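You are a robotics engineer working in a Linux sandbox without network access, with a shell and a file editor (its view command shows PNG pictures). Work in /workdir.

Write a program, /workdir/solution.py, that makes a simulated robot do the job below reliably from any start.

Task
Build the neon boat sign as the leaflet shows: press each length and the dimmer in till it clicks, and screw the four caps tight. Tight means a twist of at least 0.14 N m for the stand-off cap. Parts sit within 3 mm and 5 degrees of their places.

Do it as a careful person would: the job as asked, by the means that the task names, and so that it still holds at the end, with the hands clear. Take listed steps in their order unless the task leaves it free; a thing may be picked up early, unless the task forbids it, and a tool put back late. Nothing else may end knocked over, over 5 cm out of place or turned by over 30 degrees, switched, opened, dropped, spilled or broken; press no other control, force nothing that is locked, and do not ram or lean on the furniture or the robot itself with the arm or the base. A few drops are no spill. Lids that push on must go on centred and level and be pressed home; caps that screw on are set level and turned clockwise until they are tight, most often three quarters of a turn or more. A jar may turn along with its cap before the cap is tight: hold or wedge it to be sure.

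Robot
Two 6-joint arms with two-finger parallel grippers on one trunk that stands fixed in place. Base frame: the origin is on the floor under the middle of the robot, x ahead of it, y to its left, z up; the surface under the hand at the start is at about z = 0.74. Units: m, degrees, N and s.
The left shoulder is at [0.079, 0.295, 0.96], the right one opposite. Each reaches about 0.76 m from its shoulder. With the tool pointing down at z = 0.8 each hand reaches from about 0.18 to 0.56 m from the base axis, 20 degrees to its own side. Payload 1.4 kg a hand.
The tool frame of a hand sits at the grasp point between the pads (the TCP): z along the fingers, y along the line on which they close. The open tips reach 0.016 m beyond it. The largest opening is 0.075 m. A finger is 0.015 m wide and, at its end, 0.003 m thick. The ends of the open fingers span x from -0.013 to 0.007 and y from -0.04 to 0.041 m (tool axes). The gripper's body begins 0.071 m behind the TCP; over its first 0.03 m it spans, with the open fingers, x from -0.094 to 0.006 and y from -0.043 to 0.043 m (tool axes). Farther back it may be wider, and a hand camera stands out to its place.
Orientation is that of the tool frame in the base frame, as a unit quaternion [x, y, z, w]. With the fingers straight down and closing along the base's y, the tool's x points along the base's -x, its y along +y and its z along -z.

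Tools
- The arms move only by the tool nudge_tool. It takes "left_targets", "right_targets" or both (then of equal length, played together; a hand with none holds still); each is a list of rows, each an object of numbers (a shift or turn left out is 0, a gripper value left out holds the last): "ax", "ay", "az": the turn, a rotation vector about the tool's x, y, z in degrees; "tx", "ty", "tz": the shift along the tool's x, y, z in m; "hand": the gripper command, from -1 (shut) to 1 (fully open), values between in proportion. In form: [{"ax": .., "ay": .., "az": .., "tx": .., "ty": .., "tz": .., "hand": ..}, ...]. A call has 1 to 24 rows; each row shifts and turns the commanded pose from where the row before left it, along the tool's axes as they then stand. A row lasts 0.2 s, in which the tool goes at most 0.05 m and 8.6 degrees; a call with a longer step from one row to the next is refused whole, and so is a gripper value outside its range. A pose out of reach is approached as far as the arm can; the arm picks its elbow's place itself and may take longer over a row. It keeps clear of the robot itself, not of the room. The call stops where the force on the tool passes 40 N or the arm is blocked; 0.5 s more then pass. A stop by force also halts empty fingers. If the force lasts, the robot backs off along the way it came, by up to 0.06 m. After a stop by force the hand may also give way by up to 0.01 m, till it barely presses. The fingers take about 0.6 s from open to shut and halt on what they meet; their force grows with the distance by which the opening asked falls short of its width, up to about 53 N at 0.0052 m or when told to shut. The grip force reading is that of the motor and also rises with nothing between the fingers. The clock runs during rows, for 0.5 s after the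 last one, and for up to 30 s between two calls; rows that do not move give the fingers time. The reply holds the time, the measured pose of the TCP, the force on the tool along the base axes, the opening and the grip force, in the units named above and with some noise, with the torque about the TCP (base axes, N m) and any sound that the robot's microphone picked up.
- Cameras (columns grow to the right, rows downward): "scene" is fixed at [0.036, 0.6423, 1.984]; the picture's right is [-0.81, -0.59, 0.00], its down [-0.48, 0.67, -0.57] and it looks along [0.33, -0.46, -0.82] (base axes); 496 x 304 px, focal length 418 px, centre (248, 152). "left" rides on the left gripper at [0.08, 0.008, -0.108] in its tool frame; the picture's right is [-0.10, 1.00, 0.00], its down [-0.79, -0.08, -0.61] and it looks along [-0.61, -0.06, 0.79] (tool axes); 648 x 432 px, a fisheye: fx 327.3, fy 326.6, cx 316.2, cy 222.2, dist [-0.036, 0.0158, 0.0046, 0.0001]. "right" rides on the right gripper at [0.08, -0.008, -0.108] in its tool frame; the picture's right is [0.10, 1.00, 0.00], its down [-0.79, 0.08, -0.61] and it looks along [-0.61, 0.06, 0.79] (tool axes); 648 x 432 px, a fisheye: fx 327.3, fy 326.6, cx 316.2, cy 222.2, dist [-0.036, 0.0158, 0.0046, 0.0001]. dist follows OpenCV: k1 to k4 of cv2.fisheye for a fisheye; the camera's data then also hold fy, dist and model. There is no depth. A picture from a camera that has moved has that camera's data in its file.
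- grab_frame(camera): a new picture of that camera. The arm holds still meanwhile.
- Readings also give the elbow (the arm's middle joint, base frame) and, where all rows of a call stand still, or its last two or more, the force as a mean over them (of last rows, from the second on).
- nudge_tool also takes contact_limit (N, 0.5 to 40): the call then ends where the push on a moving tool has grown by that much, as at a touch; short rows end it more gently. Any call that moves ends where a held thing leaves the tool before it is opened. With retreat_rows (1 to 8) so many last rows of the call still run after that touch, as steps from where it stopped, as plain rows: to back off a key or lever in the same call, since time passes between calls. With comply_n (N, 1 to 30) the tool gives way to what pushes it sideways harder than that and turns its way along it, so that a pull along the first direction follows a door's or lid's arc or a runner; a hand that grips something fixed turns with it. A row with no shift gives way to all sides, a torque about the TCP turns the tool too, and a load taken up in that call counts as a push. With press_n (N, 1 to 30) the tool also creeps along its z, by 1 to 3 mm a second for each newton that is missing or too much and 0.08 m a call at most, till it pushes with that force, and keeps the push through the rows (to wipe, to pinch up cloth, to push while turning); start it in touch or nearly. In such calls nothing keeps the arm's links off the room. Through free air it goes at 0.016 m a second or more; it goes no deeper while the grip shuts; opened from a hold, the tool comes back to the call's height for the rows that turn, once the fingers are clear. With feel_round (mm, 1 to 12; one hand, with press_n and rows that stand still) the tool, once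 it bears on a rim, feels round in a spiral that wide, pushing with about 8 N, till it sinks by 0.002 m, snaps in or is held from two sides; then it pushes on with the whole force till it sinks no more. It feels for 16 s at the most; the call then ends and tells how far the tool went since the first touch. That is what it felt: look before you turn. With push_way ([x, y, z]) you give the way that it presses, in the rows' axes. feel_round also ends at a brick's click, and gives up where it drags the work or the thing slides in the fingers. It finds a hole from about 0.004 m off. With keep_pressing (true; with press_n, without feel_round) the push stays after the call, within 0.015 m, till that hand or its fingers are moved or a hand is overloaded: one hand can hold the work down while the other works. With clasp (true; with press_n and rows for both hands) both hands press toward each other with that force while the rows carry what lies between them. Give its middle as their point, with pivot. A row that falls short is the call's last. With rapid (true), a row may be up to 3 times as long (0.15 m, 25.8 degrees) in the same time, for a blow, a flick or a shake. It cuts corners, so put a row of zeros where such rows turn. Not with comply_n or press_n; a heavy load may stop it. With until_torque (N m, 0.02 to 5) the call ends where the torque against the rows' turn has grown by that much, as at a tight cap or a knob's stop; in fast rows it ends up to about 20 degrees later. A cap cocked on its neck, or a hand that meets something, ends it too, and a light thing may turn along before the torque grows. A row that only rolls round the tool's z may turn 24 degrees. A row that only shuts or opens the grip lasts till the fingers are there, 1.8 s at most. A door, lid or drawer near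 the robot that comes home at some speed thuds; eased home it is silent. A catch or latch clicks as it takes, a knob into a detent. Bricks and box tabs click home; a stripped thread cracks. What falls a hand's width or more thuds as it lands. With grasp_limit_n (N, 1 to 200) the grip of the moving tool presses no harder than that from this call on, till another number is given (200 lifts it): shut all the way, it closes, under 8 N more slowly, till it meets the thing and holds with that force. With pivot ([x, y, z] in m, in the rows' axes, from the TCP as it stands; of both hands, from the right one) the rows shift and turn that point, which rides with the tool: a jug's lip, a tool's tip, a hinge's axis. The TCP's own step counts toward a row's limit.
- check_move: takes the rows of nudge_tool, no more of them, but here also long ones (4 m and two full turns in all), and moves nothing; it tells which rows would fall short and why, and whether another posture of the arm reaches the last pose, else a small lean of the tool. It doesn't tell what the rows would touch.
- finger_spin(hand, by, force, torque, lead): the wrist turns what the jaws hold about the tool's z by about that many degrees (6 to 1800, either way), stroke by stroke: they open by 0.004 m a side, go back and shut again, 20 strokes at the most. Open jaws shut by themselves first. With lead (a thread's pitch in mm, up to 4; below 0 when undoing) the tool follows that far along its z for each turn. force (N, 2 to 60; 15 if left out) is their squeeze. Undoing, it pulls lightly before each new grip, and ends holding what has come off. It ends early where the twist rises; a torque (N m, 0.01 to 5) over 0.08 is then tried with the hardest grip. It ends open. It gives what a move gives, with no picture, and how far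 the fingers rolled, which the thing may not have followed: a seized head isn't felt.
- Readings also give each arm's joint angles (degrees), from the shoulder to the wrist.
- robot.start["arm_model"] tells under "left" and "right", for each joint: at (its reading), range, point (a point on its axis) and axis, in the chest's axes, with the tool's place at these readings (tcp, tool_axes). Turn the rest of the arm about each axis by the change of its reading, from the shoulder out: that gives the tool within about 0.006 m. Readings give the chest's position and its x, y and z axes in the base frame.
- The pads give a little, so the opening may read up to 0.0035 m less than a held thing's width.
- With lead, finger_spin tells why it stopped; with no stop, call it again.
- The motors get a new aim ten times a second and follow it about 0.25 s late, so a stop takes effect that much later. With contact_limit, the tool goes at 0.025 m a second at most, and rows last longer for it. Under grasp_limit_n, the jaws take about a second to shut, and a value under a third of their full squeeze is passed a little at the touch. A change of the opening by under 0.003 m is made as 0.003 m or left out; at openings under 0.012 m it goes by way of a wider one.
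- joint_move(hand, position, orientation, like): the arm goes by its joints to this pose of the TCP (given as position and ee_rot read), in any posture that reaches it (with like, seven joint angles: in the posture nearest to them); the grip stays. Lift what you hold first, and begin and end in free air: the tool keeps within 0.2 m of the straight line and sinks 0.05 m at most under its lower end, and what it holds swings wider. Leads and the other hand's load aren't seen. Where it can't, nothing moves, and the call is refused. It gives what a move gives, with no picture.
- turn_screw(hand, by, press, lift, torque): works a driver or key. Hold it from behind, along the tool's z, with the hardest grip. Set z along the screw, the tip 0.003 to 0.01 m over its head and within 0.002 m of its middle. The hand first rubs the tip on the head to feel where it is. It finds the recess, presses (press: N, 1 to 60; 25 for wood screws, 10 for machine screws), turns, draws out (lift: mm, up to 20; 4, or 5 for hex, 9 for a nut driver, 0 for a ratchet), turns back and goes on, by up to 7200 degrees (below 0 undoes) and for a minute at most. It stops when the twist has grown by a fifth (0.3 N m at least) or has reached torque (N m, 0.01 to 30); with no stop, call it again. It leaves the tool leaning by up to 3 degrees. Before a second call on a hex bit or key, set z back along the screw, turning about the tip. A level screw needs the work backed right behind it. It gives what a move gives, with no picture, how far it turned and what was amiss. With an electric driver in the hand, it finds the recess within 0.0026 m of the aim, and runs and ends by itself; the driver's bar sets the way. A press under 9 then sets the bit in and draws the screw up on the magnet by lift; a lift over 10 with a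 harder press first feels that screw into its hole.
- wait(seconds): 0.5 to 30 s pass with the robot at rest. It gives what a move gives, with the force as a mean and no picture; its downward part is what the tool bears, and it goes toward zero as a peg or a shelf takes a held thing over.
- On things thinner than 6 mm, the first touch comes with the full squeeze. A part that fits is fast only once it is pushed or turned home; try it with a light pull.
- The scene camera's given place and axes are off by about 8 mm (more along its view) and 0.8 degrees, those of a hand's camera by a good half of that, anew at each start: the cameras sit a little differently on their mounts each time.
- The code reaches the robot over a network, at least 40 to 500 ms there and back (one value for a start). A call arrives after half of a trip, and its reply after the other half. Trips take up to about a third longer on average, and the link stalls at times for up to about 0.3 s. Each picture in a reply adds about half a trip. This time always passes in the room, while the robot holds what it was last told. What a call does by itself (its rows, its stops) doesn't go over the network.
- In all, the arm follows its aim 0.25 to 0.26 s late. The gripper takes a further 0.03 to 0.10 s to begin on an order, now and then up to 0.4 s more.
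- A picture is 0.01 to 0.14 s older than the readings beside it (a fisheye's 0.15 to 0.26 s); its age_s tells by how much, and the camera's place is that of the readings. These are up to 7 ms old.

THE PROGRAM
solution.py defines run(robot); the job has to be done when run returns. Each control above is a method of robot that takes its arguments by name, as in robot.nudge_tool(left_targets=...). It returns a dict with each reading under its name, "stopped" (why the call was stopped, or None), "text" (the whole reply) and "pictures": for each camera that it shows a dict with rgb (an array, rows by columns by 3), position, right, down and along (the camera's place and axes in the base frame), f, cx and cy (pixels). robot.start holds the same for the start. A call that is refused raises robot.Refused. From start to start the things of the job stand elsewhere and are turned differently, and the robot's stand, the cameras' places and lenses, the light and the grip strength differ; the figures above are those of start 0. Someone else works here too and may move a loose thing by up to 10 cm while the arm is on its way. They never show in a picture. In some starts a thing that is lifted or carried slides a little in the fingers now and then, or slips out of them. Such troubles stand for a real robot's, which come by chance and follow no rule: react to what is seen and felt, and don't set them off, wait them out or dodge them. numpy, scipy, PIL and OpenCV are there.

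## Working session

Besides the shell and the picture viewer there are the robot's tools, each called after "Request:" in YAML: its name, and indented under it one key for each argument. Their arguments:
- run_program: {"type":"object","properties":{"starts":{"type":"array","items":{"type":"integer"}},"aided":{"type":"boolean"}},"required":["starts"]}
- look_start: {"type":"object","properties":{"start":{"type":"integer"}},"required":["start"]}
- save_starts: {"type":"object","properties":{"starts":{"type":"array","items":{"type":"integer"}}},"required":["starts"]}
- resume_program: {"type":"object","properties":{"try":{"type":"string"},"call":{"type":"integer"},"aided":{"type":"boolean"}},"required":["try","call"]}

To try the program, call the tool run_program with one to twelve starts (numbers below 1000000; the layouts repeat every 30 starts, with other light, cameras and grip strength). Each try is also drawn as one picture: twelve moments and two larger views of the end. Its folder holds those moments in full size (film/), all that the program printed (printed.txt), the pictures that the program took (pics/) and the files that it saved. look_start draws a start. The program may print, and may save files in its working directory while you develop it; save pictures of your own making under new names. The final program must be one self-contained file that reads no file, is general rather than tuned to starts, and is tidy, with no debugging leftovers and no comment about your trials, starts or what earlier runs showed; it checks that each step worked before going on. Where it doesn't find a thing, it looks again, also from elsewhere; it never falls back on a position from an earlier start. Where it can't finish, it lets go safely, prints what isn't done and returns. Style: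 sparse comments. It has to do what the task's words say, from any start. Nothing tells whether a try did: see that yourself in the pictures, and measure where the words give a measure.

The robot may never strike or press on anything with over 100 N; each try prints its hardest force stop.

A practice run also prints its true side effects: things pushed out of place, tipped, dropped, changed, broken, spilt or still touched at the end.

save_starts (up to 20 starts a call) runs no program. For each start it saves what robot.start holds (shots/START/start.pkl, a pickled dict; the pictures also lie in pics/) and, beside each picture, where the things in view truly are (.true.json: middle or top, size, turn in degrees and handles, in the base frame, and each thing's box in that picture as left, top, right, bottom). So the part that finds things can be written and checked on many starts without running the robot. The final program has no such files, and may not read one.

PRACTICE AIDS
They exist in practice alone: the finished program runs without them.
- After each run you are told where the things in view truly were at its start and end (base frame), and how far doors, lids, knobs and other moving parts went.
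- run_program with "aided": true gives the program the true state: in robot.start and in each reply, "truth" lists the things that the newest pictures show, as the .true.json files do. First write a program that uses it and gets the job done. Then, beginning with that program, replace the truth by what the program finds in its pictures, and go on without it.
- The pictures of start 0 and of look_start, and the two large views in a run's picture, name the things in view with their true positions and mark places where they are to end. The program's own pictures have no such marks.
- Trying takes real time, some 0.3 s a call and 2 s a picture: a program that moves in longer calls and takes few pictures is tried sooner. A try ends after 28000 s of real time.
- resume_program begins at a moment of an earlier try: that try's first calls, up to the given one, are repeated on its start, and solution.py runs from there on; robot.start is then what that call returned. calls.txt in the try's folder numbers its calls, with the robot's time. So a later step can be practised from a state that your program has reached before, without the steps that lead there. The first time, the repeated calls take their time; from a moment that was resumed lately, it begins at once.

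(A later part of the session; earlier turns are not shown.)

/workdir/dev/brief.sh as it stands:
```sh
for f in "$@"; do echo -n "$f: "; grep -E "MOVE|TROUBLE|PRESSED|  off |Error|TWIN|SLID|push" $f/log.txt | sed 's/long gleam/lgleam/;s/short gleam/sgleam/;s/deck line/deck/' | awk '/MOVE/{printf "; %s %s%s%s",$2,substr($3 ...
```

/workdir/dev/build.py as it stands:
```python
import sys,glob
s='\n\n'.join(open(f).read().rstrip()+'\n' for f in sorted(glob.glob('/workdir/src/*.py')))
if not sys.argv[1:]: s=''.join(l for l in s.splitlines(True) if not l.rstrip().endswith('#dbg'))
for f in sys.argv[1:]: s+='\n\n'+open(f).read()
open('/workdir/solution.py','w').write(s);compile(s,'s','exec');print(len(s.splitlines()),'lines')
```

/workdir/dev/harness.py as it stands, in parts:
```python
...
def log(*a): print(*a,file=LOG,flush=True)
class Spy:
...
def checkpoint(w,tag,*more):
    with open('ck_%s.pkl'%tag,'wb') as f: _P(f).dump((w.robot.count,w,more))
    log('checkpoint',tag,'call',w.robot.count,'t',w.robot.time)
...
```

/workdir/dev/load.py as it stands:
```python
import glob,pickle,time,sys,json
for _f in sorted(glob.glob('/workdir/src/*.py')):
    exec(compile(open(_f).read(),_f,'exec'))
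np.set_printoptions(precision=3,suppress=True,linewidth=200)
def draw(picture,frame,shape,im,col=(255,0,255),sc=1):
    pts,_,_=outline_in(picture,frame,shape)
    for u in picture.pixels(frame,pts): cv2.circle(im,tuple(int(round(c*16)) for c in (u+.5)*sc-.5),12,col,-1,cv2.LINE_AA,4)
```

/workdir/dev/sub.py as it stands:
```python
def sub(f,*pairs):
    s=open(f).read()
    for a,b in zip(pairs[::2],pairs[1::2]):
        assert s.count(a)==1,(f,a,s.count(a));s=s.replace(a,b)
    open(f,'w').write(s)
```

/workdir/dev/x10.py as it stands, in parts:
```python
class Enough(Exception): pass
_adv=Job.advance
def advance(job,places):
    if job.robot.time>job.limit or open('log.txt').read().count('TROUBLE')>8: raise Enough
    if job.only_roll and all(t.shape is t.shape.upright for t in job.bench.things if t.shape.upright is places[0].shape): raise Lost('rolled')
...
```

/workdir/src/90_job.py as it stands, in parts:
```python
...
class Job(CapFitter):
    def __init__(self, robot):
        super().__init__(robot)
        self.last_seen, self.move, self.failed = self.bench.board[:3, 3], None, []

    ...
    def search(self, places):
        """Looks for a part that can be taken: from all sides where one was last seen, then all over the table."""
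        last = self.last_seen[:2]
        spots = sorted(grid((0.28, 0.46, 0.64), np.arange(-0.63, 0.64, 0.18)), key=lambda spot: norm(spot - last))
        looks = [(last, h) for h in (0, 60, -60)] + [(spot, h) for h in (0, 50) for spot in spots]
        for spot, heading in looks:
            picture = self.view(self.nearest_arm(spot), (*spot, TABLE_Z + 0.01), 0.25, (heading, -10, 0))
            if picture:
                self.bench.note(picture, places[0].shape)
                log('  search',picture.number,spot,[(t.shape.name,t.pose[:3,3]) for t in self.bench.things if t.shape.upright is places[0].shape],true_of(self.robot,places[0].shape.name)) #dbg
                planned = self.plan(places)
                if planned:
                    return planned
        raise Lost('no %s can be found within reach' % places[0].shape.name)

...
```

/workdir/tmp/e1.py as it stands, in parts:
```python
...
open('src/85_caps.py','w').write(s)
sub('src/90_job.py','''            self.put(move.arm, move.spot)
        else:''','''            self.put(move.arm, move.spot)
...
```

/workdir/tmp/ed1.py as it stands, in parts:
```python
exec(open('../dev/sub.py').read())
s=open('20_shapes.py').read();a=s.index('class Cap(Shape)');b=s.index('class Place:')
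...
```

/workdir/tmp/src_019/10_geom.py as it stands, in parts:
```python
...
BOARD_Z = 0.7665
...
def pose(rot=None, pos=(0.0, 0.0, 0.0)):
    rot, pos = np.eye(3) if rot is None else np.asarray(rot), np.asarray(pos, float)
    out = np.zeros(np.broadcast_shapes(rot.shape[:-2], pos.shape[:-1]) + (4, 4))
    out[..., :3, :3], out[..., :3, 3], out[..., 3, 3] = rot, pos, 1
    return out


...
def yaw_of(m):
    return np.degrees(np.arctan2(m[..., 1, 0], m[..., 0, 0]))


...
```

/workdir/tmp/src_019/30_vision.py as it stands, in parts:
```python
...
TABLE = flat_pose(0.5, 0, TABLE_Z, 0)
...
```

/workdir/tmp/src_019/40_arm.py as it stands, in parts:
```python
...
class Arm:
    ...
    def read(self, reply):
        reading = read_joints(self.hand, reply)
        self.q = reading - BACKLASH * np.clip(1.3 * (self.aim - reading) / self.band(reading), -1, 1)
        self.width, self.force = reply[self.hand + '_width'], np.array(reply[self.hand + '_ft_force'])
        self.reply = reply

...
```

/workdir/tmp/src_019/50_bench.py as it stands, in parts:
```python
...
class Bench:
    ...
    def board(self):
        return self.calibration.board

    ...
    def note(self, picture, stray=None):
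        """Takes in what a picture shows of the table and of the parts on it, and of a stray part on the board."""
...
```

```bash
cd /workdir; cat > dev/x12.py <<'E'
_adv=Job.advance
def advance(job,places):
    if places[0].shape is not getattr(job,'ck_shape',None) or len(places)!=job.ck_n: checkpoint(job,'c%d'%job.robot.count)
    job.ck_shape,job.ck_n=places[0].shape,len(places)
    _adv(job,places)
Job.advance=advance
_survey=Job.survey
def survey(job):
    _survey(job);log('THINGS',[(t.shape.name,t.pose[:2,3].round(3).tolist()) for t in job.bench.things],'board',job.bench.board[:2,3],'%.0f'%yaw_of(job.bench.board))
Job.survey=survey
_run=run
@guarded
def run(robot):
    log('key',round(robot.start['left_position'][0],4));spy=Spy(robot);_run(spy);log('END',spy.time,spy.count)
E
python3 dev/build.py dev/harness.py dev/x12.py; sed -n 80,200p dev/mock.py; (timeout 560 env OMP_NUM_THREADS=1 python3 dev/mock.py 0 > tmp/o1 2>&1 & timeout 560 env OMP_NUM_THREADS=1 python3 dev/mock.py 2 1 > tmp/o2 2>&1; wait); tail -5 tmp/o1 tmp/o2
```

```text
2270 lines
            for r in rows:
                x=np.r_[[r.get(a,0) for a in('tx','ty','tz')],np.radians([r.get(a,0) for a in('ax','ay','az')])];assert np.isfinite(x).all() and norm(x[:3])<.05
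                if 'hand' in r: s.hand(h,r['hand'])
                s.free='until_torque' in k or any(v[0].shape.name=='cap' and id(v[0]) in s.turned for v in s.held.values())
                s.go(h,inverse(h,forward(h,s.aim[h])@twist(x)));s.t+=.2
                if 'until_torque' in k and h in s.held:
                    i=id(s.held[h][0]);s.turned[i]=s.turned.get(i,0)+np.degrees(norm(x[3:]))
                    if s.turned[i]>970: s.stopped='the torque grew by the amount asked';s.aim[h]=s.q[h].copy();break
            if rows: s.go(h,s.aim[h])
            for t in s.things:
                if s.trouble and t.pose[2,3]<.745 and not s.held and norm(t.pose[:3,3]-s.tool(h)[:3,3])<.12 and s.rng.random()<.02*s.trouble:
                    f=shifted(t.pose,np.r_[s.rng.uniform(-.07,.07,2),0]);L=apply(f,t.shape.line)
                    if s.floor(apply(f,t.shape.points*(1.3,2,1))).max()<.75 and all(o is t or norm(apply(o.pose,o.shape.line)[:,None]-L).min()>.03 for o in s.things): t.pose=f;print('  [moved]',t.shape.name,s.t)
        s.t+=.8;return s.reply()
    def joint_move(s,hand,position,orientation,like=None):
        s.aim[hand]=inverse(hand,pose(Rotation.from_quat(orientation).as_matrix(),position));s.go(hand,s.aim[hand]);s.t+=2;return s.reply()
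    def grab_frame(s,camera):
        shot=dict(s.start['pictures'][camera]);P=Picture(shot,np.ones(3),MOUNT[camera],0);P.place(s.tool(camera))
        if camera not in s.rays:
            d=(grid(np.arange(432),np.arange(648))[:,::-1]-P.centre)/P.focal;r=norm(d);a=np.linspace(0,1.5,500);a=np.interp(r,a*np.polyval([*P.dist[::-1],1],a*a),a)
            s.rays[camera]=np.float32(np.c_[d*(np.sin(a)/np.maximum(r,1e-9))[:,None],np.cos(a)]).reshape(432,648,3)
        M=inv(s.board)@P.camera;R=s.rays[camera]@np.float32(M[:3,:3].T);k=M[2,3]/np.maximum(-R[...,2],1e-3);at=(M[:2,3]+R[...,:2]*k[...,None]+BOARD_HALF)*4000
        im=cv2.remap(s.tex,*np.float32(at).transpose(2,0,1),cv2.INTER_LINEAR,borderValue=tuple(TABLE_RGB));im=cv2.resize(im,None,fx=2,fy=2)
        def fill(px,c):
            if abs(px).max()<1e4: cv2.fillConvexPoly(im,cv2.convexHull(np.int32((px*2+.5)*16)),c,8,4)
        for t in sorted(s.things,key=lambda t:t.pose[2,3]):
            if apply(inv(P.camera),t.pose[:3,3])[2]>.02:
                r=P.pixels(t.pose,t.shape.rings)
                for pair in zip(r,r[1:]): fill(np.concatenate(pair),(115,118,116) if t.shape.name=='cap' else RGB[t.shape.colour])
                if t.shape.name=='cap': fill(r[-1],RGB['steel'])
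        for c,side in zip(FINGER_CORNERS,(SIDE[camera],-SIDE[camera])):
            c=finger(np.r_[c,[(-.05,.01,-.06)]],side,s.w[camera])
            for idx in ([0,1,2,5,4],[2,3,6,5]): fill(P.pixels(P.tool,c[idx]),(25,25,28))
        shot['rgb']=cv2.resize(im,None,fx=.5,fy=.5,interpolation=cv2.INTER_AREA);s.t+=.4;s.n=getattr(s,'n',0)+1
        if os.environ.get('PICS'): cv2.imwrite('mock%03d.png'%(s.n-1),shot['rgb'][...,::-1])
        r=s.reply();r['pictures']={camera:shot};return r
if __name__=='__main__':
    os.makedirs('/workdir/tmp/m'+sys.argv[1],exist_ok=True);os.chdir('/workdir/tmp/m'+sys.argv[1]);m=Mock(int(sys.argv[1]),float(sys.argv[2]) if sys.argv[2:] else 0)
    import types;sol=types.ModuleType('sol');sys.modules['sol']=sol;exec(compile(open('/workdir/solution.py').read(),'/workdir/solution.py','exec'),sol.__dict__)
    t0=_t.time();sol.run(m);print('t %.0f cpu %.0f fixed %d'%(m.t,_t.time()-t0,len(m.fixed)))tail: option used in invalid context -- 5
```

```bash
cd /workdir; cat tmp/o1 | tail -n 5; cat tmp/o2 | tail -n 12; bash dev/brief.sh tmp/m0 tmp/m2 | cut -c1-2500
```

```text
Not done: cap, cap, cap, cap
t 1714 cpu 433 fixed 15
tmp/m0: ; wave r0.7. NOSNAP34. NOSNAP34 OK26; wave r5.2M~; wave r0.4. NOSNAP34. NOSNAP34 OK26; hull l0.3. OK26; deck l0.3R; deck l0.6. OK26; mast l0.8. OK26; pennant l6.3M; pennant l0.0R [TROUBLE the pennant rests on another side than expected ]; pennant r0.0R [TROUBLE the pennant rests on another side than expected ]; pennant l0.0R; pennant r4.4. OK26; jib l0.7. OK34; mainsail l2.9. OK34; horizon r0.0R [TROUBLE the horizon rests on another side than expected ]; horizon r0.1R [TROUBLE the horizon rests on another side than expected ]; horizon r0.1R; horizon r0.5. NOSNAP34. NOSNAP34 OK26; sun r5.1M; sun r1.3. OK34; lgleam l1.0R [TROUBLE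 the lgleam rests on another side than expected ]; lgleam l2.5R [TROUBLE the lgleam rests on another side than expected ]; lgleam l0.6R; lgleam l1.3. OK34; sgleam l0.0R; sgleam l1.2. OK26; gull r3.0. OK34; gull r4.8. OK26; dimmer l0.7. OK34; cap l4.3M [TROUBLE a pose is out of reach ]; cap l3.2M [TROUBLE the cap has moved ]; cap r3.7M [TROUBLE the cap does not lie where it was seen ]; cap r4.7M [TROUBLE the cap has moved ]; cap r3.6M [TROUBLE the cap does not lie where it was seen ]; cap r9.2M [TROUBLE the cap has moved ]; cap r8.5M [TROUBLE the cap does not lie where it was seen ]; cap l4.3M [TROUBLE the cap does not lie where it was seen ]; cap r10.2M [TROUBLE the cap has moved ]; cap l4.1M [TROUBLE the cap does not lie where it was seen ]; cap r10.6M [TROUBLE the cap has moved ]; cap r11.7M [TROUBLE the cap has moved ]; cap r12.0M [TROUBLE the fingers have missed the cap ]; cap r13.3M [TROUBLE the fingers have missed the cap ]; cap r13.3M [TROUBLE the cap has moved ]; cap r14.9M [TROUBLE the cap has moved ]; cap r14.1M [TROUBLE the fingers have missed the cap ]; cap r14.4M [TROUBLE the cap does not lie where it was seen ]; cap l3.7M [TROUBLE the cap does not lie where it was seen ]; cap r16.5M [TROUBLE the cap has moved ]; cap r13.0M [TROUBLE the cap does not lie where it was seen ]; cap r16.8M [TROUBLE the cap has moved ]; cap r12.1M [TROUBLE the cap does not lie where it was seen ]; cap l4.3M [TROUBLE the cap does not lie where it was seen ]; cap r18.5M [TROUBLE the cap has moved ]; cap r16.8M [TROUBLE the cap has moved ]; cap r16.3M [TROUBLE the cap does not lie where it was seen ]; cap l4.8M [TROUBLE the cap does not lie where it was seen ]; cap r8.2M [TROUBLE the cap has moved ]; cap r4.7M [TROUBLE the cap does not lie where it was seen ]; cap l3.5M [TROUBLE the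 cap does not lie where it was seen ]; cap r9.3M [TROUBLE
tmp/m2: ; wave r0.5. NOSNAP34. NOSNAP34 OK26; wave r0.4. NOSNAP34. NOSNAP34 OK26; hull l5.1M; hull l0.4 [TROUBLE the hull does not lie where it was seen ]; hull l1.1 [TROUBLE the hull has moved ]; hull l1.2 [TROUBLE the hull does not lie where it was seen ]; hull l1.6. NOSNAP34. NOSNAP34 OK26; deck l1.9R [TROUBLE the deck rests on another side than expected ]; deck l3.2R [TROUBLE the deck has moved ]; deck l3.8R [TROUBLE the deck does not lie where it was seen ]; deck l14.4M [TROUBLE the fingers have missed the deck ]; deck l14.7M [TROUBLE the deck does not lie where it was seen ]; deck l0.4R [TROUBLE the deck rests on another side than expected ]; deck l0.7R; deck l1.3 [TROUBLE the deck has slipped out ]; mast l0.4. NOSNAP34. NOSNAP34 OK26; pennant l0.0R [TROUBLE the pennant rests on another side than expected ]; pennant l0.1R [TROUBLE the pennant rests on another side than expected ]; pennant l0.2R; pennant l2.3~. NOSNAP34.. NOSNAP34. NOSNAP34 NOSNAP34 NOSNAP34 OK26; jib l0.8. NOSNAP34. NOSNAP34 OK26; mainsail r1.5. NOSNAP34. NOSNAP34 OK26; horizon r0.0R [TROUBLE the horizon rests on another side than expected ]; horizon r0.1R [TROUBLE the horizon rests on another side than expected ]; horizon r0.0R; horizon r0.3. NOSNAP34. NOSNAP34 OK26; sun r1.5..... NOSNAP34.. [TROUBLE the sun does not go into its place ]; sun r2.2. NOSNAP34. NOSNAP34 OK26; lgleam l0.0R; lgleam l0.8. OK34; sgleam l0.0R [TROUBLE the sgleam rests on another side than expected ] [TROUBLE the sgleam does not lie where it was seen ]; sgleam l0.1R [TROUBLE the sgleam rests on another side than expected ]; sgleam l0.1R; sgleam l0.9. OK34; gull r3.1. NOSNAP34. NOSNAP34 OK26; gull r2.9. OK34; dimmer l0.7. OK26; cap r3.7M [TROUBLE the cap does not lie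 where it was seen ]; cap r3.8M [TROUBLE the cap does not lie where it was seen ]; cap r3.4M [TROUBLE the cap has moved ]; cap l3.0M [TROUBLE the cap does not lie where it was seen ]; cap l4.4M [TROUBLE the cap does not lie where it was seen ]; cap l4.3M [TROUBLE the cap does not lie where it was seen ]; cap r4.9M [TROUBLE the cap has moved ]; cap l3.2M [TROUBLE the cap does not lie where it was seen ]; cap r5.3M [TROUBLE the cap has moved ]; cap r3.4M [TROUBLE the cap does not lie where it was seen ]; cap l5.2M [TROUBLE the cap does not lie where it was seen ]; cap l4.6M [TROUBLE the cap does not lie where it was seen ]; cap r6.8M [TROUBLE the cap has moved ]; cap l4.0M [TROUBLE the cap does not lie where it was seen ]; cap l5.7M [TROUBLE the cap 
```

```bash
cd /workdir; grep THINGS tmp/m0/log.txt | cut -c1-1200; grep -n -A8 "MOVE cap" tmp/m0/log.txt | head -50 | cut -c1-250
```

```text
THINGS [('mast', [0.405, 0.268]), ('jib', [0.531, 0.327]), ('mainsail', [0.551, 0.203]), ('pennant', [0.738, 0.376]), ('long gleam', [0.645, 0.191]), ('short gleam', [0.548, 0.428]), ('dimmer', [0.332, 0.258]), ('hull', [0.304, 0.09]), ('deck line', [0.453, 0.211]), ('wave', [0.656, -0.376]), ('sun', [0.601, -0.583]), ('horizon', [0.391, -0.587]), ('gull', [0.512, -0.365]), ('gull', [0.45, -0.286]), ('wave', [0.394, -0.379])] board [ 0.49 -0.05] -90
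543:MOVE cap left cost 4.3 carry [0.44 0.19] from [0.44 0.05 0.77] to [-0.16 -0.12] hold [-4.79  0.35 21.38] tilt 26 t 1005.6000000000363 call 633
544-  ways [34.2]
545-  spot 181 cap 47 0.90 sd 8.0 [-6.68  1.1   9.19  0.3  39.49 -0.74]
546-  close 58 0.56 [ 3.53 -0.75 -4.74 -0.34 29.41 -0.09] open 0.045 z 38.1
547-TROUBLE a pose is out of reach 
548:MOVE cap left cost 3.2 carry [0.44 0.19] from [0.44 0.05 0.78] to [-0.16 -0.12] hold [-4.08  0.   19.56] tilt 24 t 1012.2000000000371 call 637
549-  ways [21.6]
550-  spot 183 cap 48 0.92 sd 7.6 [-10.58  -4.13   8.85   4.8   38.45   2.5 ]
551-TROUBLE the cap has moved 
552:MOVE cap right cost 3.7 carry [0.44 0.19] from [0.44 0.05 0.8 ] to [-0.16 -0.12] hold [-5.31 -3.86 18.51] tilt 41 t 1015.4000000000375 call 639
553-  ways [200.0]
554-  spot 184 cap 2 0.04 sd 9.2 [-6.42  2.64 -0.55 -0.01 -0.17  0.07]
555-TROUBLE the cap does not lie where it was seen 
556-  search 185 [0.44 0.05] [] []
557-  search 186 [0.44 0.05] [('cap', array([ 0.55, -0.14,  0.78])), ('cap', array([ 0.58, -0.08,  0.78]))] []
558:MOVE cap right cost 4.7 carry [ 0.44 -0.31] from [ 0.55 -0.14  0.78] to [0.16 0.12] hold [-5.92  4.3  17.8 ] tilt 47 t 1039.2000000000417 call 647
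559-  ways [37.6]
560-  spot 187 cap 44 0.85 sd 5.9 [-28.98  15.84  15.21   9.06  13.1   -0.38]
561-TROUBLE the cap has moved 
562:MOVE cap right cost 3.6 carry [ 0.54 -0.31] from [ 0.53 -0.13  0.8 ] to [0.16 0.12] hold [-4.08  0.   19.56] tilt 24 t 1049.0000000000434 call 650
563-  ways [156.4]
564-  spot 188 cap 13 0.25 sd 4.8 [-4.82 -8.86  0.19  0.39 -0.42  0.02]
565-TROUBLE the cap does not lie where it was seen 
566-  search 189 [ 0.58 -0.08] [('cap', array([ 0.58, -0.08,  0.78]))] []
567-  search 190 [ 0.58 -0.08] [('cap', array([ 0.58, -0.08,  0.78])), ('cap', array([ 0.59, -0.  ,  0.78]))] []
568-  search 191 [ 0.58 -0.08] [('cap', array([ 0.58, -0.08,  0.78])), ('cap', array([ 0.59, -0.  ,  0.78]))] []
569-  search 192 [ 0.64 -0.09] [('cap', array([ 0.58, -0.08,  0.78])), ('cap', array([ 0.59, -0.  ,  0.78])), ('cap', array([ 0.58, -0.12,  0.78])), ('cap', array([ 0.48, -0.  ,  0.77]))] []
570:MOVE cap right cost 9.2 carry [ 0.58 -0.29] from [ 0.58 -0.12  0.78] to [0.16 0.12] hold [-6.8  -4.4  18.94] tilt 53 t 1067.8000000000466 call 660
571-  ways [39.5]
572-  spot 193 cap 44 0.85 sd 6.5 [-15.54 -19.95   9.14  -4.78  11.21  -0.53]
573-TROUBLE the cap has moved 
574:MOVE cap right cost 8.5 carry [ 0.58 -0.31] from [ 0.57 -0.14  0.8 ] to [0.16 0.12] hold [-6.69 -3.7  19.65] tilt 48 t 1070.600000000047 call 662
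575-  ways [151.2]
576-  spot 194 cap 13 0.25 sd 6.4 [-13.09 -15.03   4.98   2.83  -9.59  -0.4 ]
577-TROUBLE the cap does not lie where it was seen 
578:MOVE cap left cost 4.3 carry [0.49 0.19] from [ 0.48 -0.    0.77] to [-0.16 -0.12] hold [-0.45 -0.33 21.8 ] tilt 0 t 1073.6000000000474 call 664
579-  ways [184.7]
580-  spot 195 cap 6 0.12 sd 3.4 [-3.98  1.68  0.04  0.51  0.22 -0.14]
581-TROUBLE the cap does not lie where it was seen 
582-  search 196 [ 0.59 -0.  ] [('cap', array([ 0.58, -0.08,  0.78])), ('cap', array([ 0.59, -0.  ,  0.78]))] []
583-  search 197 [ 0.59 -0.  ] [('cap', array([ 0.58, -0.08,  0.78])), ('cap', array([ 0.59, -0.  ,  0.78]))] []
584-  search 198 [ 0.59 -0.  ] [('cap', array([ 0.58, -0.08,  0.78])), ('cap', array([ 0.59, -0.  ,  0.78]))] []
585-  search 199 [ 0.64 -0.09] [('cap', array([ 0.58, -0.08,  0.78])), ('cap', array([ 0.57, -0.12,  0.78])), ('cap', array([ 0.48, -0.  ,  0.78])), ('cap', array([ 0.58, -0.01,  0.78]))] []
586:MOVE cap right cost 10.2 carry [ 0.58 -0.31] from [ 0.57 -0.12  0.78] to [0.16 0.12] hold [-7.21 -3.68 18.94] tilt 53 t 1108.0000000000537 call 676
587-  ways [46.3]
588-  spot 200 cap 41 0.79 sd 6.9 [-23.92  -4.81   9.02  -7.99   9.16  -0.2 ]
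589-TROUBLE the cap has moved 
590:MOVE cap left cost 4.1 carry [0.56 0.19] from [ 0.58 -0.01  0.78] to [-0.16  0.12] hold [-0.43  4.06 19.56] tilt 24 t 1110.400000000054 call 678
591-  ways [137.8]
592-  spot 201 cap 18 0.35 sd 14.2 [-1.71 -8.87 -7.52 28.62 10.82 -0.02]
```

```bash
cd /workdir; cat dev/an.py; cat dev/replay.py; ls runs runs/017* runs/018*; ls runs/018*/* | head -30
```

```text
exec(open('/workdir/dev/load.py').read())
import os
_src=open('/workdir/dev/harness.py').read().replace("open('log.txt','w')","sys.stdout");exec(_src)
def load_run(d):
    shots,calls=pickle.load(open(f'/workdir/runs/{d}/calls.pkl','rb'))
    files=sorted(glob.glob(f'/workdir/runs/{d}/pics/*.png'),key=lambda f:int(os.path.basename(f).split('_')[0]))
    files=[f for f in files if not os.path.basename(f).startswith('000')][-len(shots):]
    for s,f in zip(shots,files): s['file']=f
    return shots,calls
def pic(s):
    j=json.load(open(s['file'][:-3]+'json'));j['rgb']=cv2.imread(s['file'])[...,::-1].copy()
    p=Picture(j,s['gain'],s['mount'],s['width']);p.q,p.hand=s['q'],s['hand'];p.place(s['tool']);p.raw=j['rgb'][...,::-1].copy();return p
def sheet(ims,cols,out='/workdir/tmp/m.png'):
    ims=list(ims);ims+=[ims[0]*0]*(-len(ims)%cols)
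    cv2.imwrite(out,np.vstack([np.hstack(ims[i:i+cols]) for i in range(0,len(ims),cols)]))
def crop(p,solids=(),box=(190,450,32,312),sc=1.3,text=''):
    im=cv2.resize(p.raw,None,fx=sc,fy=sc,interpolation=cv2.INTER_CUBIC)
    for i,(f,s) in enumerate(solids): draw(p,f,s,im,[(255,0,255),(0,255,255),(0,0,255)][i%3],sc)
    x0,x1,y0,y1=(int(v*sc) for v in box);im=im[y0:y1,x0:x1][::-1,::-1].copy()
    cv2.putText(im,text,(4,14),0,.5,(0,255,255),1);return im
# replays a recorded run through the program that made it: G=load(run); patch G.*; play(G,run)
import pickle,glob,os,json,cv2,types,sys,numpy as np
class Done(BaseException): pass
class Replay:
    class Refused(Exception): pass
    def __init__(s,d,upto=1e9):
        d='/workdir/runs/'+d;s.shots,s.calls=pickle.load(open(d+'/calls.pkl','rb'));s.i=0;s.n=0;s.upto=upto
        s.files=[f for f in sorted(glob.glob(d+'/pics/*.png'),key=lambda f:int(os.path.basename(f).split('_')[0])) if not os.path.basename(f).startswith('000')][-len(s.shots):]
        s.start=pickle.load(open(d+'/start.pkl','rb')) if os.path.exists(d+'/start.pkl') else pickle.load(open('/workdir/shots/%s/start.pkl'%d.split('start')[1],'rb'))
    def __getattr__(s,name):
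        if name.startswith('_'): raise AttributeError(name)
        def call(**k):
            if s.i>=min(len(s.calls),s.upto): raise Done
            c=s.calls[s.i];s.i+=1
            if c[1]!=name: print('DIVERGED at',c[0],c[1],name);raise Done
            r=dict(c[3],pictures={})
            if name=='grab_frame':
                f=s.files[s.n];j=json.load(open(f[:-3]+'json'));j['rgb']=cv2.imread(f)[...,::-1].copy();r['pictures']={k['camera']:j};r['truth']=s.shots[s.n]['truth'];s.n+=1
            return r
        return call
def load(d):
    os.makedirs('/workdir/tmp/rp',exist_ok=True);os.chdir('/workdir/tmp/rp');G=types.ModuleType('sol');sys.modules['sol']=G
    exec(compile(open('/workdir/runs/%s/solution.py'%d).read(),'sol.py','exec'),G.__dict__);return G
def play(G,d,upto=1e9):
    try: G.run(Replay(d,upto))
    except Done: pass
runs:
002_start1
004_start0
005_start0
005_start2
005_start9
006_start0
006_start17
006_start19
006_start22
006_start3
006_start4
006_start6
006_start8
007_start0
007_start2
008_start0
008_start2
009_start0
009_start2
010_start0
011_start0
012_start0
013_start0
013_start2
014_start0
014_start2
015_start0
015_start2
015_start3
015_start4
016_start0
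016_start2
016_start3
016_start4
016_start6
017_start0
017_start2
017_start3
017_start4
017_start6
018_start0
018_start3
018_start4
018_start6
018_start9
019_start0

runs/017_start0:
calls.pkl
calls.txt
ck_c113.pkl
ck_c140.pkl
ck_c150.pkl
ck_c171.pkl
ck_c195.pkl
ck_c203.pkl
ck_c205.pkl
ck_c213.pkl
ck_c215.pkl
ck_c226.pkl
ck_c52.pkl
ck_c75.pkl
ck_c91.pkl
ck_survey.pkl
film
film.png
log.txt
pics
printed.txt
solution.py
start.pkl

runs/017_start2:
calls.pkl
calls.txt
ck_c135.pkl
ck_c52.pkl
ck_cap156.pkl
ck_cap75.pkl
ck_survey.pkl
film
film.png
log.txt
pics
printed.txt
solution.py
start.pkl

runs/017_start3:
calls.pkl
calls.txt
ck_c116.pkl
ck_c141.pkl
ck_c166.pkl
ck_c191.pkl
ck_c218.pkl
ck_c229.pkl
ck_c231.pkl
ck_c53.pkl
ck_c63.pkl
ck_c78.pkl
ck_survey.pkl
film
film.png
log.txt
pics
printed.txt
solution.py
start.pkl

runs/017_start4:
calls.pkl
calls.txt
ck_c121.pkl
ck_c172.pkl
ck_c183.pkl
ck_c192.pkl
ck_c194.pkl
ck_c202.pkl
ck_c207.pkl
ck_c215.pkl
ck_c269.pkl
ck_c52.pkl
ck_c74.pkl
ck_c98.pkl
ck_survey.pkl
film
film.png
log.txt
pics
printed.txt
solution.py
start.pkl

runs/017_start6:
calls.pkl
calls.txt
ck_c158.pkl
ck_c52.pkl
ck_cap179.pkl
ck_cap69.pkl
ck_survey.pkl
film
film.png
log.txt
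pics
printed.txt
solution.py
start.pkl

runs/018_start0:
calls.pkl
calls.txt
ck_c105.pkl
ck_c117.pkl
ck_c119.pkl
ck_c131.pkl
ck_c133.pkl
ck_c149.pkl
ck_c159.pkl
ck_c197.pkl
ck_c52.pkl
ck_c66.pkl
ck_c78.pkl
ck_c92.pkl
ck_survey.pkl
film
film.png
log.txt
pics
printed.txt
solution.py
start.pkl

runs/018_start3:
calls.pkl
calls.txt
ck_c104.pkl
ck_c116.pkl
ck_c119.pkl
ck_c136.pkl
ck_c203.pkl
ck_c235.pkl
ck_c53.pkl
ck_c67.pkl
ck_c80.pkl
ck_c92.pkl
ck_survey.pkl
film
film.png
log.txt
pics
printed.txt
solution.py
start.pkl

runs/018_start4:
calls.pkl
calls.txt
ck_c108.pkl
ck_c146.pkl
ck_c162.pkl
ck_c221.pkl
ck_c276.pkl
ck_c324.pkl
ck_c326.pkl
ck_c344.pkl
ck_c347.pkl
ck_c369.pkl
ck_c52.pkl
ck_c54.pkl
ck_c67.pkl
ck_c79.pkl
ck_c91.pkl
ck_c94.pkl
ck_survey.pkl
film
film.png
log.txt
pics
printed.txt
solution.py
start.pkl

runs/018_start6:
calls.pkl
calls.txt
ck_c102.pkl
ck_c114.pkl
ck_c126.pkl
ck_c129.pkl
ck_c190.pkl
ck_c249.pkl
ck_c309.pkl
ck_c353.pkl
ck_c52.pkl
ck_c66.pkl
ck_c78.pkl
ck_c90.pkl
ck_survey.pkl
film
film.png
log.txt
pics
printed.txt
solution.py
start.pkl

runs/018_start9:
calls.pkl
calls.txt
ck_c101.pkl
ck_c52.pkl
ck_c65.pkl
ck_c77.pkl
ck_c89.pkl
ck_c90.pkl
ck_c91.pkl
ck_c93.pkl
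ck_c95.pkl
ck_c97.pkl
ck_c99.pkl
ck_survey.pkl
film
film.png
log.txt
pics
printed.txt
solution.py
start.pkl
runs/018_start0/calls.pkl
runs/018_start0/calls.txt
runs/018_start0/ck_c105.pkl
runs/018_start0/ck_c117.pkl
runs/018_start0/ck_c119.pkl
runs/018_start0/ck_c131.pkl
runs/018_start0/ck_c133.pkl
runs/018_start0/ck_c149.pkl
runs/018_start0/ck_c159.pkl
runs/018_start0/ck_c197.pkl
runs/018_start0/ck_c52.pkl
runs/018_start0/ck_c66.pkl
runs/018_start0/ck_c78.pkl
runs/018_start0/ck_c92.pkl
runs/018_start0/ck_survey.pkl
runs/018_start0/film.png
runs/018_start0/log.txt
runs/018_start0/printed.txt
runs/018_start0/solution.py
runs/018_start0/start.pkl
runs/018_start3/calls.pkl
runs/018_start3/calls.txt
runs/018_start3/ck_c104.pkl
runs/018_start3/ck_c116.pkl
runs/018_start3/ck_c119.pkl
runs/018_start3/ck_c136.pkl
runs/018_start3/ck_c203.pkl
runs/018_start3/ck_c235.pkl
runs/018_start3/ck_c53.pkl
runs/018_start3/ck_c67.pkl
```

```bash
cd /workdir; python3 - <<'E'
exec(open('dev/sub.py').read())
sub('src/90_job.py',"self.last_seen, self.move, self.failed = self.bench.board[:3, 3], None, []","self.last_seen, self.move, self.failed = TABLE[:3, 3], None, []",
"""then all over the table.\"\"\"
        last = self.last_seen[:2]
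""","""then all over the table.\"\"\"
        last, fallen = self.last_seen[:2], self.last_seen[2] > BOARD_Z
""","self.bench.note(picture, places[0].shape)","self.bench.note(picture, places[0].shape if fallen or heading == 50 else None)")
sub('dev/x12.py',"def advance(job,places):\n","class Enough(Exception): pass\ndef advance(job,places):\n    if job.robot.time>2600 or open('log.txt').read().count('TROUBLE')>30: raise Enough\n")
E
python3 dev/build.py dev/harness.py dev/x12.py
```

```text
2272 lines
```

Request:
run_program:
  starts: [1,10,12,20,28]
  aided: true

```text
start 1: the program ran to its end; ended at 2643 s after 1590 calls; force stops 0; side effects: none; picture: runs/020_start1/film.png
truly, at the start (base frame, m): sign backboard middle [0.394, -0.17, 0.758], turned -174.0 degrees; neon wave middle [0.321, -0.596, 0.748], turned -126.0 degrees; neon wave middle [0.275, -0.461, 0.748], turned -33.0 degrees; neon hull middle [0.205, 0.146, 0.748], turned 87.0 degrees; neon deck line middle [0.542, 0.329, 0.746], turned 39.0 degrees; neon mast middle [0.267, 0.07, 0.746], turned 177.0 degrees; neon pennant middle [0.216, 0.325, 0.746], turned 75.0 degrees; neon mainsail middle [0.438, 0.08, 0.748], turned -20.0 degrees; neon jib middle [0.336, 0.048, 0.748], turned -177.0 degrees; neon sun middle [0.588, -0.513, 0.748], turned 171.0 degrees; neon horizon middle [0.461, -0.373, 0.746], turned 6.0 degrees; long neon gleam middle [0.521, 0.226, 0.746], turned 28.0 degrees; short neon gleam middle [0.287, 0.259, 0.746], turned 71.0 degrees; neon gull middle [0.47, -0.526, 0.748], turned 179.0 degrees; neon gull middle [0.483, -0.664, 0.748], turned 107.0 degrees; dimmer middle [0.524, 0.055, 0.75], turned -4.0 degrees
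truly, at the end (base frame, m): sign backboard middle [0.392, -0.168, 0.758], turned -174.0 degrees; neon wave middle [0.451, -0.054, 0.776], turned 7.0 degrees; neon wave middle [0.312, -0.068, 0.776], turned 6.0 degrees; neon hull middle [0.446, -0.102, 0.777], turned -174.0 degrees; neon deck line middle [0.626, 0.129, 0.748], turned 1.0 degrees; neon mast middle [0.457, -0.21, 0.776], turned 6.0 degrees; neon pennant middle [0.216, 0.325, 0.746], turned 75.0 degrees; neon mainsail middle [0.399, -0.204, 0.777], turned -174.0 degrees; neon jib middle [0.508, -0.187, 0.776], turned -174.0 degrees; neon sun middle [0.287, -0.198, 0.776], turned -174.0 degrees; neon horizon middle [0.283, -0.158, 0.776], turned 6.0 degrees; long neon gleam middle [0.28, -0.13, 0.776], turned 6.0 degrees; short neon gleam middle [0.277, -0.102, 0.776], turned 7.0 degrees; neon gull middle [0.351, -0.274, 0.776], turned -174.0 degrees; neon gull middle [0.289, -0.254, 0.776], turned -175.0 degrees; dimmer middle [0.548, -0.21, 0.779], turned 6.0 degrees
',spy.time,spy.count)
                                                                       ~~~~^^^^^
  File "solution.py", line 2188, in run
    job.build()
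    ~~~~~~~~~^^
  File "solution.py", line 2179, in build
    self.fill(list(step))
    ~~~~~~~~~^^^^^^^^^^^^
  File "solution.py", line 2151, in fill
    self.advance(unfilled)
    ~~~~~~~~~~~~^^^^^^^^^^
  File "solution.py", line 2260, in advance
    if job.robot.time>2600 or open('log.txt').read().count('TROUBLE')>30: raise Enough
                                                                          ^^^^^^^^^^^^
<run_path>.Enough

start 10: the program ran to its end; ended at 2332 s after 1225 calls; force stops 0; side effects: none; picture: runs/020_start10/film.png
truly, at the start (base frame, m): sign backboard middle [0.487, -0.135, 0.758], turned -89.0 degrees; neon wave middle [0.285, -0.404, 0.748], turned -86.0 degrees; neon wave middle [0.684, -0.569, 0.748], turned 27.0 degrees; neon hull middle [0.294, 0.05, 0.748], turned -86.0 degrees; neon deck line middle [0.477, 0.347, 0.746], turned -34.0 degrees; neon mast middle [0.388, 0.132, 0.748], turned -3.0 degrees; neon pennant middle [0.284, 0.347, 0.746], turned 118.0 degrees; neon mainsail middle [0.699, 0.147, 0.748], turned -143.0 degrees; neon jib middle [0.504, 0.168, 0.748], turned -70.0 degrees; neon sun middle [0.388, -0.612, 0.748], turned -120.0 degrees; neon horizon middle [0.495, -0.418, 0.746], turned 72.0 degrees; long neon gleam middle [0.721, 0.263, 0.746], turned -25.0 degrees; short neon gleam middle [0.387, 0.253, 0.746], turned -83.0 degrees; neon gull middle [0.568, -0.59, 0.748], turned -150.0 degrees; neon gull middle [0.42, -0.47, 0.748], turned 68.0 degrees; dimmer middle [0.356, 0.392, 0.75], turned 75.0 degrees
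truly, at the end (base frame, m): sign backboard middle [0.456, -0.229, 0.758], turned -115.0 degrees; neon wave middle [0.388, -0.119, 0.776], turned 65.0 degrees; neon wave middle [0.329, -0.246, 0.776], turned -115.0 degrees; neon hull middle [0.427, -0.149, 0.776], turned -115.0 degrees; neon deck line middle [0.445, -0.157, 0.776], turned -115.0 degrees; neon mast middle [0.525, -0.195, 0.776], turned -115.0 degrees; neon pennant middle [0.282, 0.347, 0.746], turned 118.0 degrees; neon mainsail middle [0.49, -0.241, 0.776], turned -115.0 degrees; neon jib middle [0.532, -0.139, 0.776], turned -115.0 degrees; neon sun middle [0.427, -0.334, 0.776], turned -115.0 degrees; neon horizon middle [0.391, -0.317, 0.776], turned -115.0 degrees; long neon gleam middle [0.725, 0.258, 0.746], turned -6.0 degrees; short neon gleam middle [0.34, -0.293, 0.776], turned -116.0 degrees; neon gull middle [0.525, -0.318, 0.776], turned -115.0 degrees; neon gull middle [0.476, -0.362, 0.776], turned -114.0 degrees; dimmer middle [0.573, -0.117, 0.779], turned 65.0 degrees
',spy.time,spy.count)
                                                                       ~~~~^^^^^
  File "solution.py", line 2188, in run
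    job.build()
    ~~~~~~~~~^^
  File "solution.py", line 2179, in build
    self.fill(list(step))
    ~~~~~~~~~^^^^^^^^^^^^
  File "solution.py", line 2151, in fill
    self.advance(unfilled)
    ~~~~~~~~~~~~^^^^^^^^^^
  File "solution.py", line 2260, in advance
    if job.robot.time>2600 or open('log.txt').read().count('TROUBLE')>30: raise Enough
                                                                          ^^^^^^^^^^^^
<run_path>.Enough

start 12: the program ran to its end; ended at 2710 s after 1315 calls; force stops 0; side effects: none; picture: runs/020_start12/film.png
truly, at the start (base frame, m): sign backboard middle [0.483, 0.054, 0.758], turned -93.0 degrees; neon wave middle [0.522, -0.346, 0.748], turned 80.0 degrees; neon wave middle [0.347, -0.353, 0.748], turned 172.0 degrees; neon hull middle [0.285, 0.309, 0.748], turned -86.0 degrees; neon deck line middle [0.294, 0.027, 0.746], turned -66.0 degrees; neon mast middle [0.373, 0.355, 0.748], turned 18.0 degrees; neon pennant middle [0.284, 0.156, 0.746], turned 128.0 degrees; neon mainsail middle [0.471, 0.354, 0.748], turned -171.0 degrees; neon jib middle [0.621, 0.32, 0.748], turned 4.0 degrees; neon sun middle [0.523, -0.214, 0.748], turned -71.0 degrees; neon horizon middle [0.679, -0.26, 0.746], turned 9.0 degrees; long neon gleam middle [0.29, 0.547, 0.746], turned 155.0 degrees; short neon gleam middle [0.635, 0.464, 0.746], turned -132.0 degrees; neon gull middle [0.378, -0.182, 0.748], turned -68.0 degrees; neon gull middle [0.616, -0.189, 0.748], turned 97.0 degrees; dimmer middle [0.469, 0.618, 0.75], turned -162.0 degrees
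truly, at the end (base frame, m): sign backboard middle [0.483, 0.054, 0.758], turned -93.0 degrees; neon wave middle [0.379, 0.128, 0.776], turned -93.0 degrees; neon wave middle [0.372, -0.011, 0.776], turned -93.0 degrees; neon hull middle [0.426, 0.116, 0.776], turned -93.0 degrees; neon deck line middle [0.445, 0.115, 0.776], turned -93.0 degrees; neon mast middle [0.534, 0.111, 0.776], turned 88.0 degrees; neon pennant middle [0.283, 0.154, 0.746], turned 128.0 degrees; neon mainsail middle [0.519, 0.055, 0.777], turned -92.0 degrees; neon jib middle [0.519, 0.165, 0.776], turned -93.0 degrees; neon sun middle [0.497, -0.055, 0.776], turned -93.0 degrees; neon horizon middle [0.456, -0.053, 0.776], turned 88.0 degrees; long neon gleam middle [0.428, -0.052, 0.776], turned 87.0 degrees; short neon gleam middle [0.641, 0.465, 0.746], turned -132.0 degrees; neon gull middle [0.581, -0.003, 0.777], turned -93.0 degrees; neon gull middle [0.553, -0.062, 0.776], turned -93.0 degrees; dimmer middle [0.548, 0.201, 0.779], turned 87.0 degrees
',spy.time,spy.count)
                                                                       ~~~~^^^^^
  File "solution.py", line 2188, in run
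    job.build()
    ~~~~~~~~~^^
  File "solution.py", line 2179, in build
    self.fill(list(step))
    ~~~~~~~~~^^^^^^^^^^^^
  File "solution.py", line 2151, in fill
    self.advance(unfilled)
    ~~~~~~~~~~~~^^^^^^^^^^
  File "solution.py", line 2260, in advance
    if job.robot.time>2600 or open('log.txt').read().count('TROUBLE')>30: raise Enough
                                                                          ^^^^^^^^^^^^
<run_path>.Enough

start 20: the program ran to its end; ended at 47 s after 25 calls; force stops 0; side effects: none; picture: runs/020_start20/film.png
truly, at the start (base frame, m): sign backboard middle [0.405, -0.137, 0.758], turned 85.0 degrees; neon wave middle [0.356, -0.429, 0.748], turned -5.0 degrees; neon wave middle [0.315, -0.537, 0.748], turned -101.0 degrees; neon hull middle [0.407, 0.436, 0.748], turned -11.0 degrees; neon deck line middle [0.351, 0.369, 0.746], turned 171.0 degrees; neon mast middle [0.291, 0.144, 0.746], turned 165.0 degrees; neon pennant middle [0.6, 0.239, 0.746], turned 15.0 degrees; neon mainsail middle [0.592, 0.134, 0.748], turned -61.0 degrees; neon jib middle [0.409, 0.271, 0.748], turned -90.0 degrees; neon sun middle [0.757, -0.347, 0.748], turned 164.0 degrees; neon horizon middle [0.306, -0.367, 0.746], turned -5.0 degrees; long neon gleam middle [0.409, 0.185, 0.746], turned 72.0 degrees; short neon gleam middle [0.317, 0.301, 0.746], turned 0.0 degrees; neon gull middle [0.465, -0.626, 0.748], turned 50.0 degrees; neon gull middle [0.489, -0.503, 0.748], turned 9.0 degrees; dimmer middle [0.567, 0.326, 0.75], turned -24.0 degrees
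truly, at the end (base frame, m): sign backboard middle [0.405, -0.137, 0.758], turned 85.0 degrees; neon wave middle [0.356, -0.429, 0.748], turned -5.0 degrees; neon wave middle [0.315, -0.537, 0.748], turned -101.0 degrees; neon mast middle [0.291, 0.144, 0.746], turned 165.0 degrees; neon mainsail middle [0.592, 0.134, 0.748], turned -61.0 degrees; neon jib middle [0.409, 0.271, 0.748], turned -90.0 degrees; neon sun middle [0.757, -0.347, 0.748], turned 164.0 degrees; neon horizon middle [0.306, -0.367, 0.746], turned -5.0 degrees; long neon gleam middle [0.409, 0.185, 0.746], turned 72.0 degrees; neon gull middle [0.465, -0.626, 0.748], turned 50.0 degrees; neon gull middle [0.489, -0.503, 0.748], turned 9.0 degrees; dimmer middle [0.567, 0.326, 0.75], turned -24.0 degrees; stand-off cap middle [0.486, -0.42, 0.746], turned -157.0 degrees; stand-off cap middle [0.554, -0.428, 0.746], turned -147.0 degrees; stand-off cap middle [0.64, -0.473, 0.746], turned 68.0 degrees; leaflet middle [0.797, -0.064, 0.873], turned -83.0 degrees
_edges(picture, to_camera, points, across, reach, picture.mask(shape.colour, shade), clear)
  File "solution.py", line 428, in measure_edges
    rgb, member, free = sample(picture.rgb, at), sample(inside, at), sample(clear, at)
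                        ~~~~~~^^^^^^^^^^^^^^^^^
  File "solution.py", line 345, in sample
    return cv2.remap(image, at[..., 0], at[..., 1], cv2.INTER_LINEAR)
           ~~~~~~~~~^^^^^^^^^^^^^^^^^^^^^^^^^^^^^^^^^^^^^^^^^^^^^^^^^
cv2.error: OpenCV(4.12.0) /io/opencv/modules/imgproc/src/imgwarp.cpp:1703: error: (-215:Assertion failed) !_map1.empty() in function 'remap'

start 28: the program ran to its end; ended at 2129 s after 1208 calls; force stops 2, the hardest at 40 N; side effects: none; picture: runs/020_start28/film.png
truly, at the start (base frame, m): sign backboard middle [0.376, -0.019, 0.758], turned 99.0 degrees; neon wave middle [0.293, -0.5, 0.748], turned -98.0 degrees; neon wave middle [0.576, -0.328, 0.748], turned 77.0 degrees; neon hull middle [0.499, 0.511, 0.748], turned -16.0 degrees; neon deck line middle [0.368, 0.299, 0.746], turned 93.0 degrees; neon mast middle [0.219, 0.314, 0.746], turned 0.0 degrees; neon pennant middle [0.29, 0.276, 0.746], turned -65.0 degrees; neon mainsail middle [0.479, 0.26, 0.748], turned -80.0 degrees; neon jib middle [0.475, 0.384, 0.748], turned -17.0 degrees; neon sun middle [0.263, -0.26, 0.748], turned -3.0 degrees; neon horizon middle [0.572, -0.168, 0.746], turned 86.0 degrees; long neon gleam middle [0.252, 0.531, 0.746], turned 58.0 degrees; short neon gleam middle [0.354, 0.214, 0.746], turned -26.0 degrees; neon gull middle [0.357, -0.323, 0.748], turned 91.0 degrees; neon gull middle [0.226, -0.49, 0.748], turned -165.0 degrees; dimmer middle [0.29, 0.42, 0.75], turned -167.0 degrees
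truly, at the end (base frame, m): sign backboard middle [0.376, -0.019, 0.758], turned 98.0 degrees; neon wave middle [0.493, -0.072, 0.776], turned -81.0 degrees; neon wave middle [0.472, 0.066, 0.776], turned -82.0 degrees; neon hull middle [0.444, -0.069, 0.776], turned 99.0 degrees; neon deck line middle [0.367, 0.299, 0.746], turned 93.0 degrees; neon mast middle [0.219, 0.314, 0.746], turned 0.0 degrees; neon pennant middle [0.268, -0.06, 0.776], turned -82.0 degrees; neon mainsail middle [0.341, -0.027, 0.777], turned 99.0 degrees; neon jib middle [0.362, -0.135, 0.776], turned 98.0 degrees; neon sun middle [0.342, 0.085, 0.776], turned 99.0 degrees; neon horizon middle [0.382, 0.091, 0.776], turned 99.0 degrees; long neon gleam middle [0.409, 0.095, 0.776], turned -82.0 degrees; short neon gleam middle [0.437, 0.099, 0.776], turned -82.0 degrees; neon gull middle [0.269, 0.018, 0.776], turned 100.0 degrees; neon gull middle [0.286, 0.081, 0.776], turned 100.0 degrees; dimmer middle [0.341, -0.176, 0.779], turned 98.0 degrees
',spy.time,spy.count)
                                                                       ~~~~^^^^^
  File "solution.py", line 2188, in run
    job.build()
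    ~~~~~~~~~^^
  File "solution.py", line 2179, in build
    self.fill(list(step))
    ~~~~~~~~~^^^^^^^^^^^^
  File "solution.py", line 2151, in fill
    self.advance(unfilled)
    ~~~~~~~~~~~~^^^^^^^^^^
  File "solution.py", line 2260, in advance
    if job.robot.time>2600 or open('log.txt').read().count('TROUBLE')>30: raise Enough
                                                                          ^^^^^^^^^^^^
<run_path>.Enough
```

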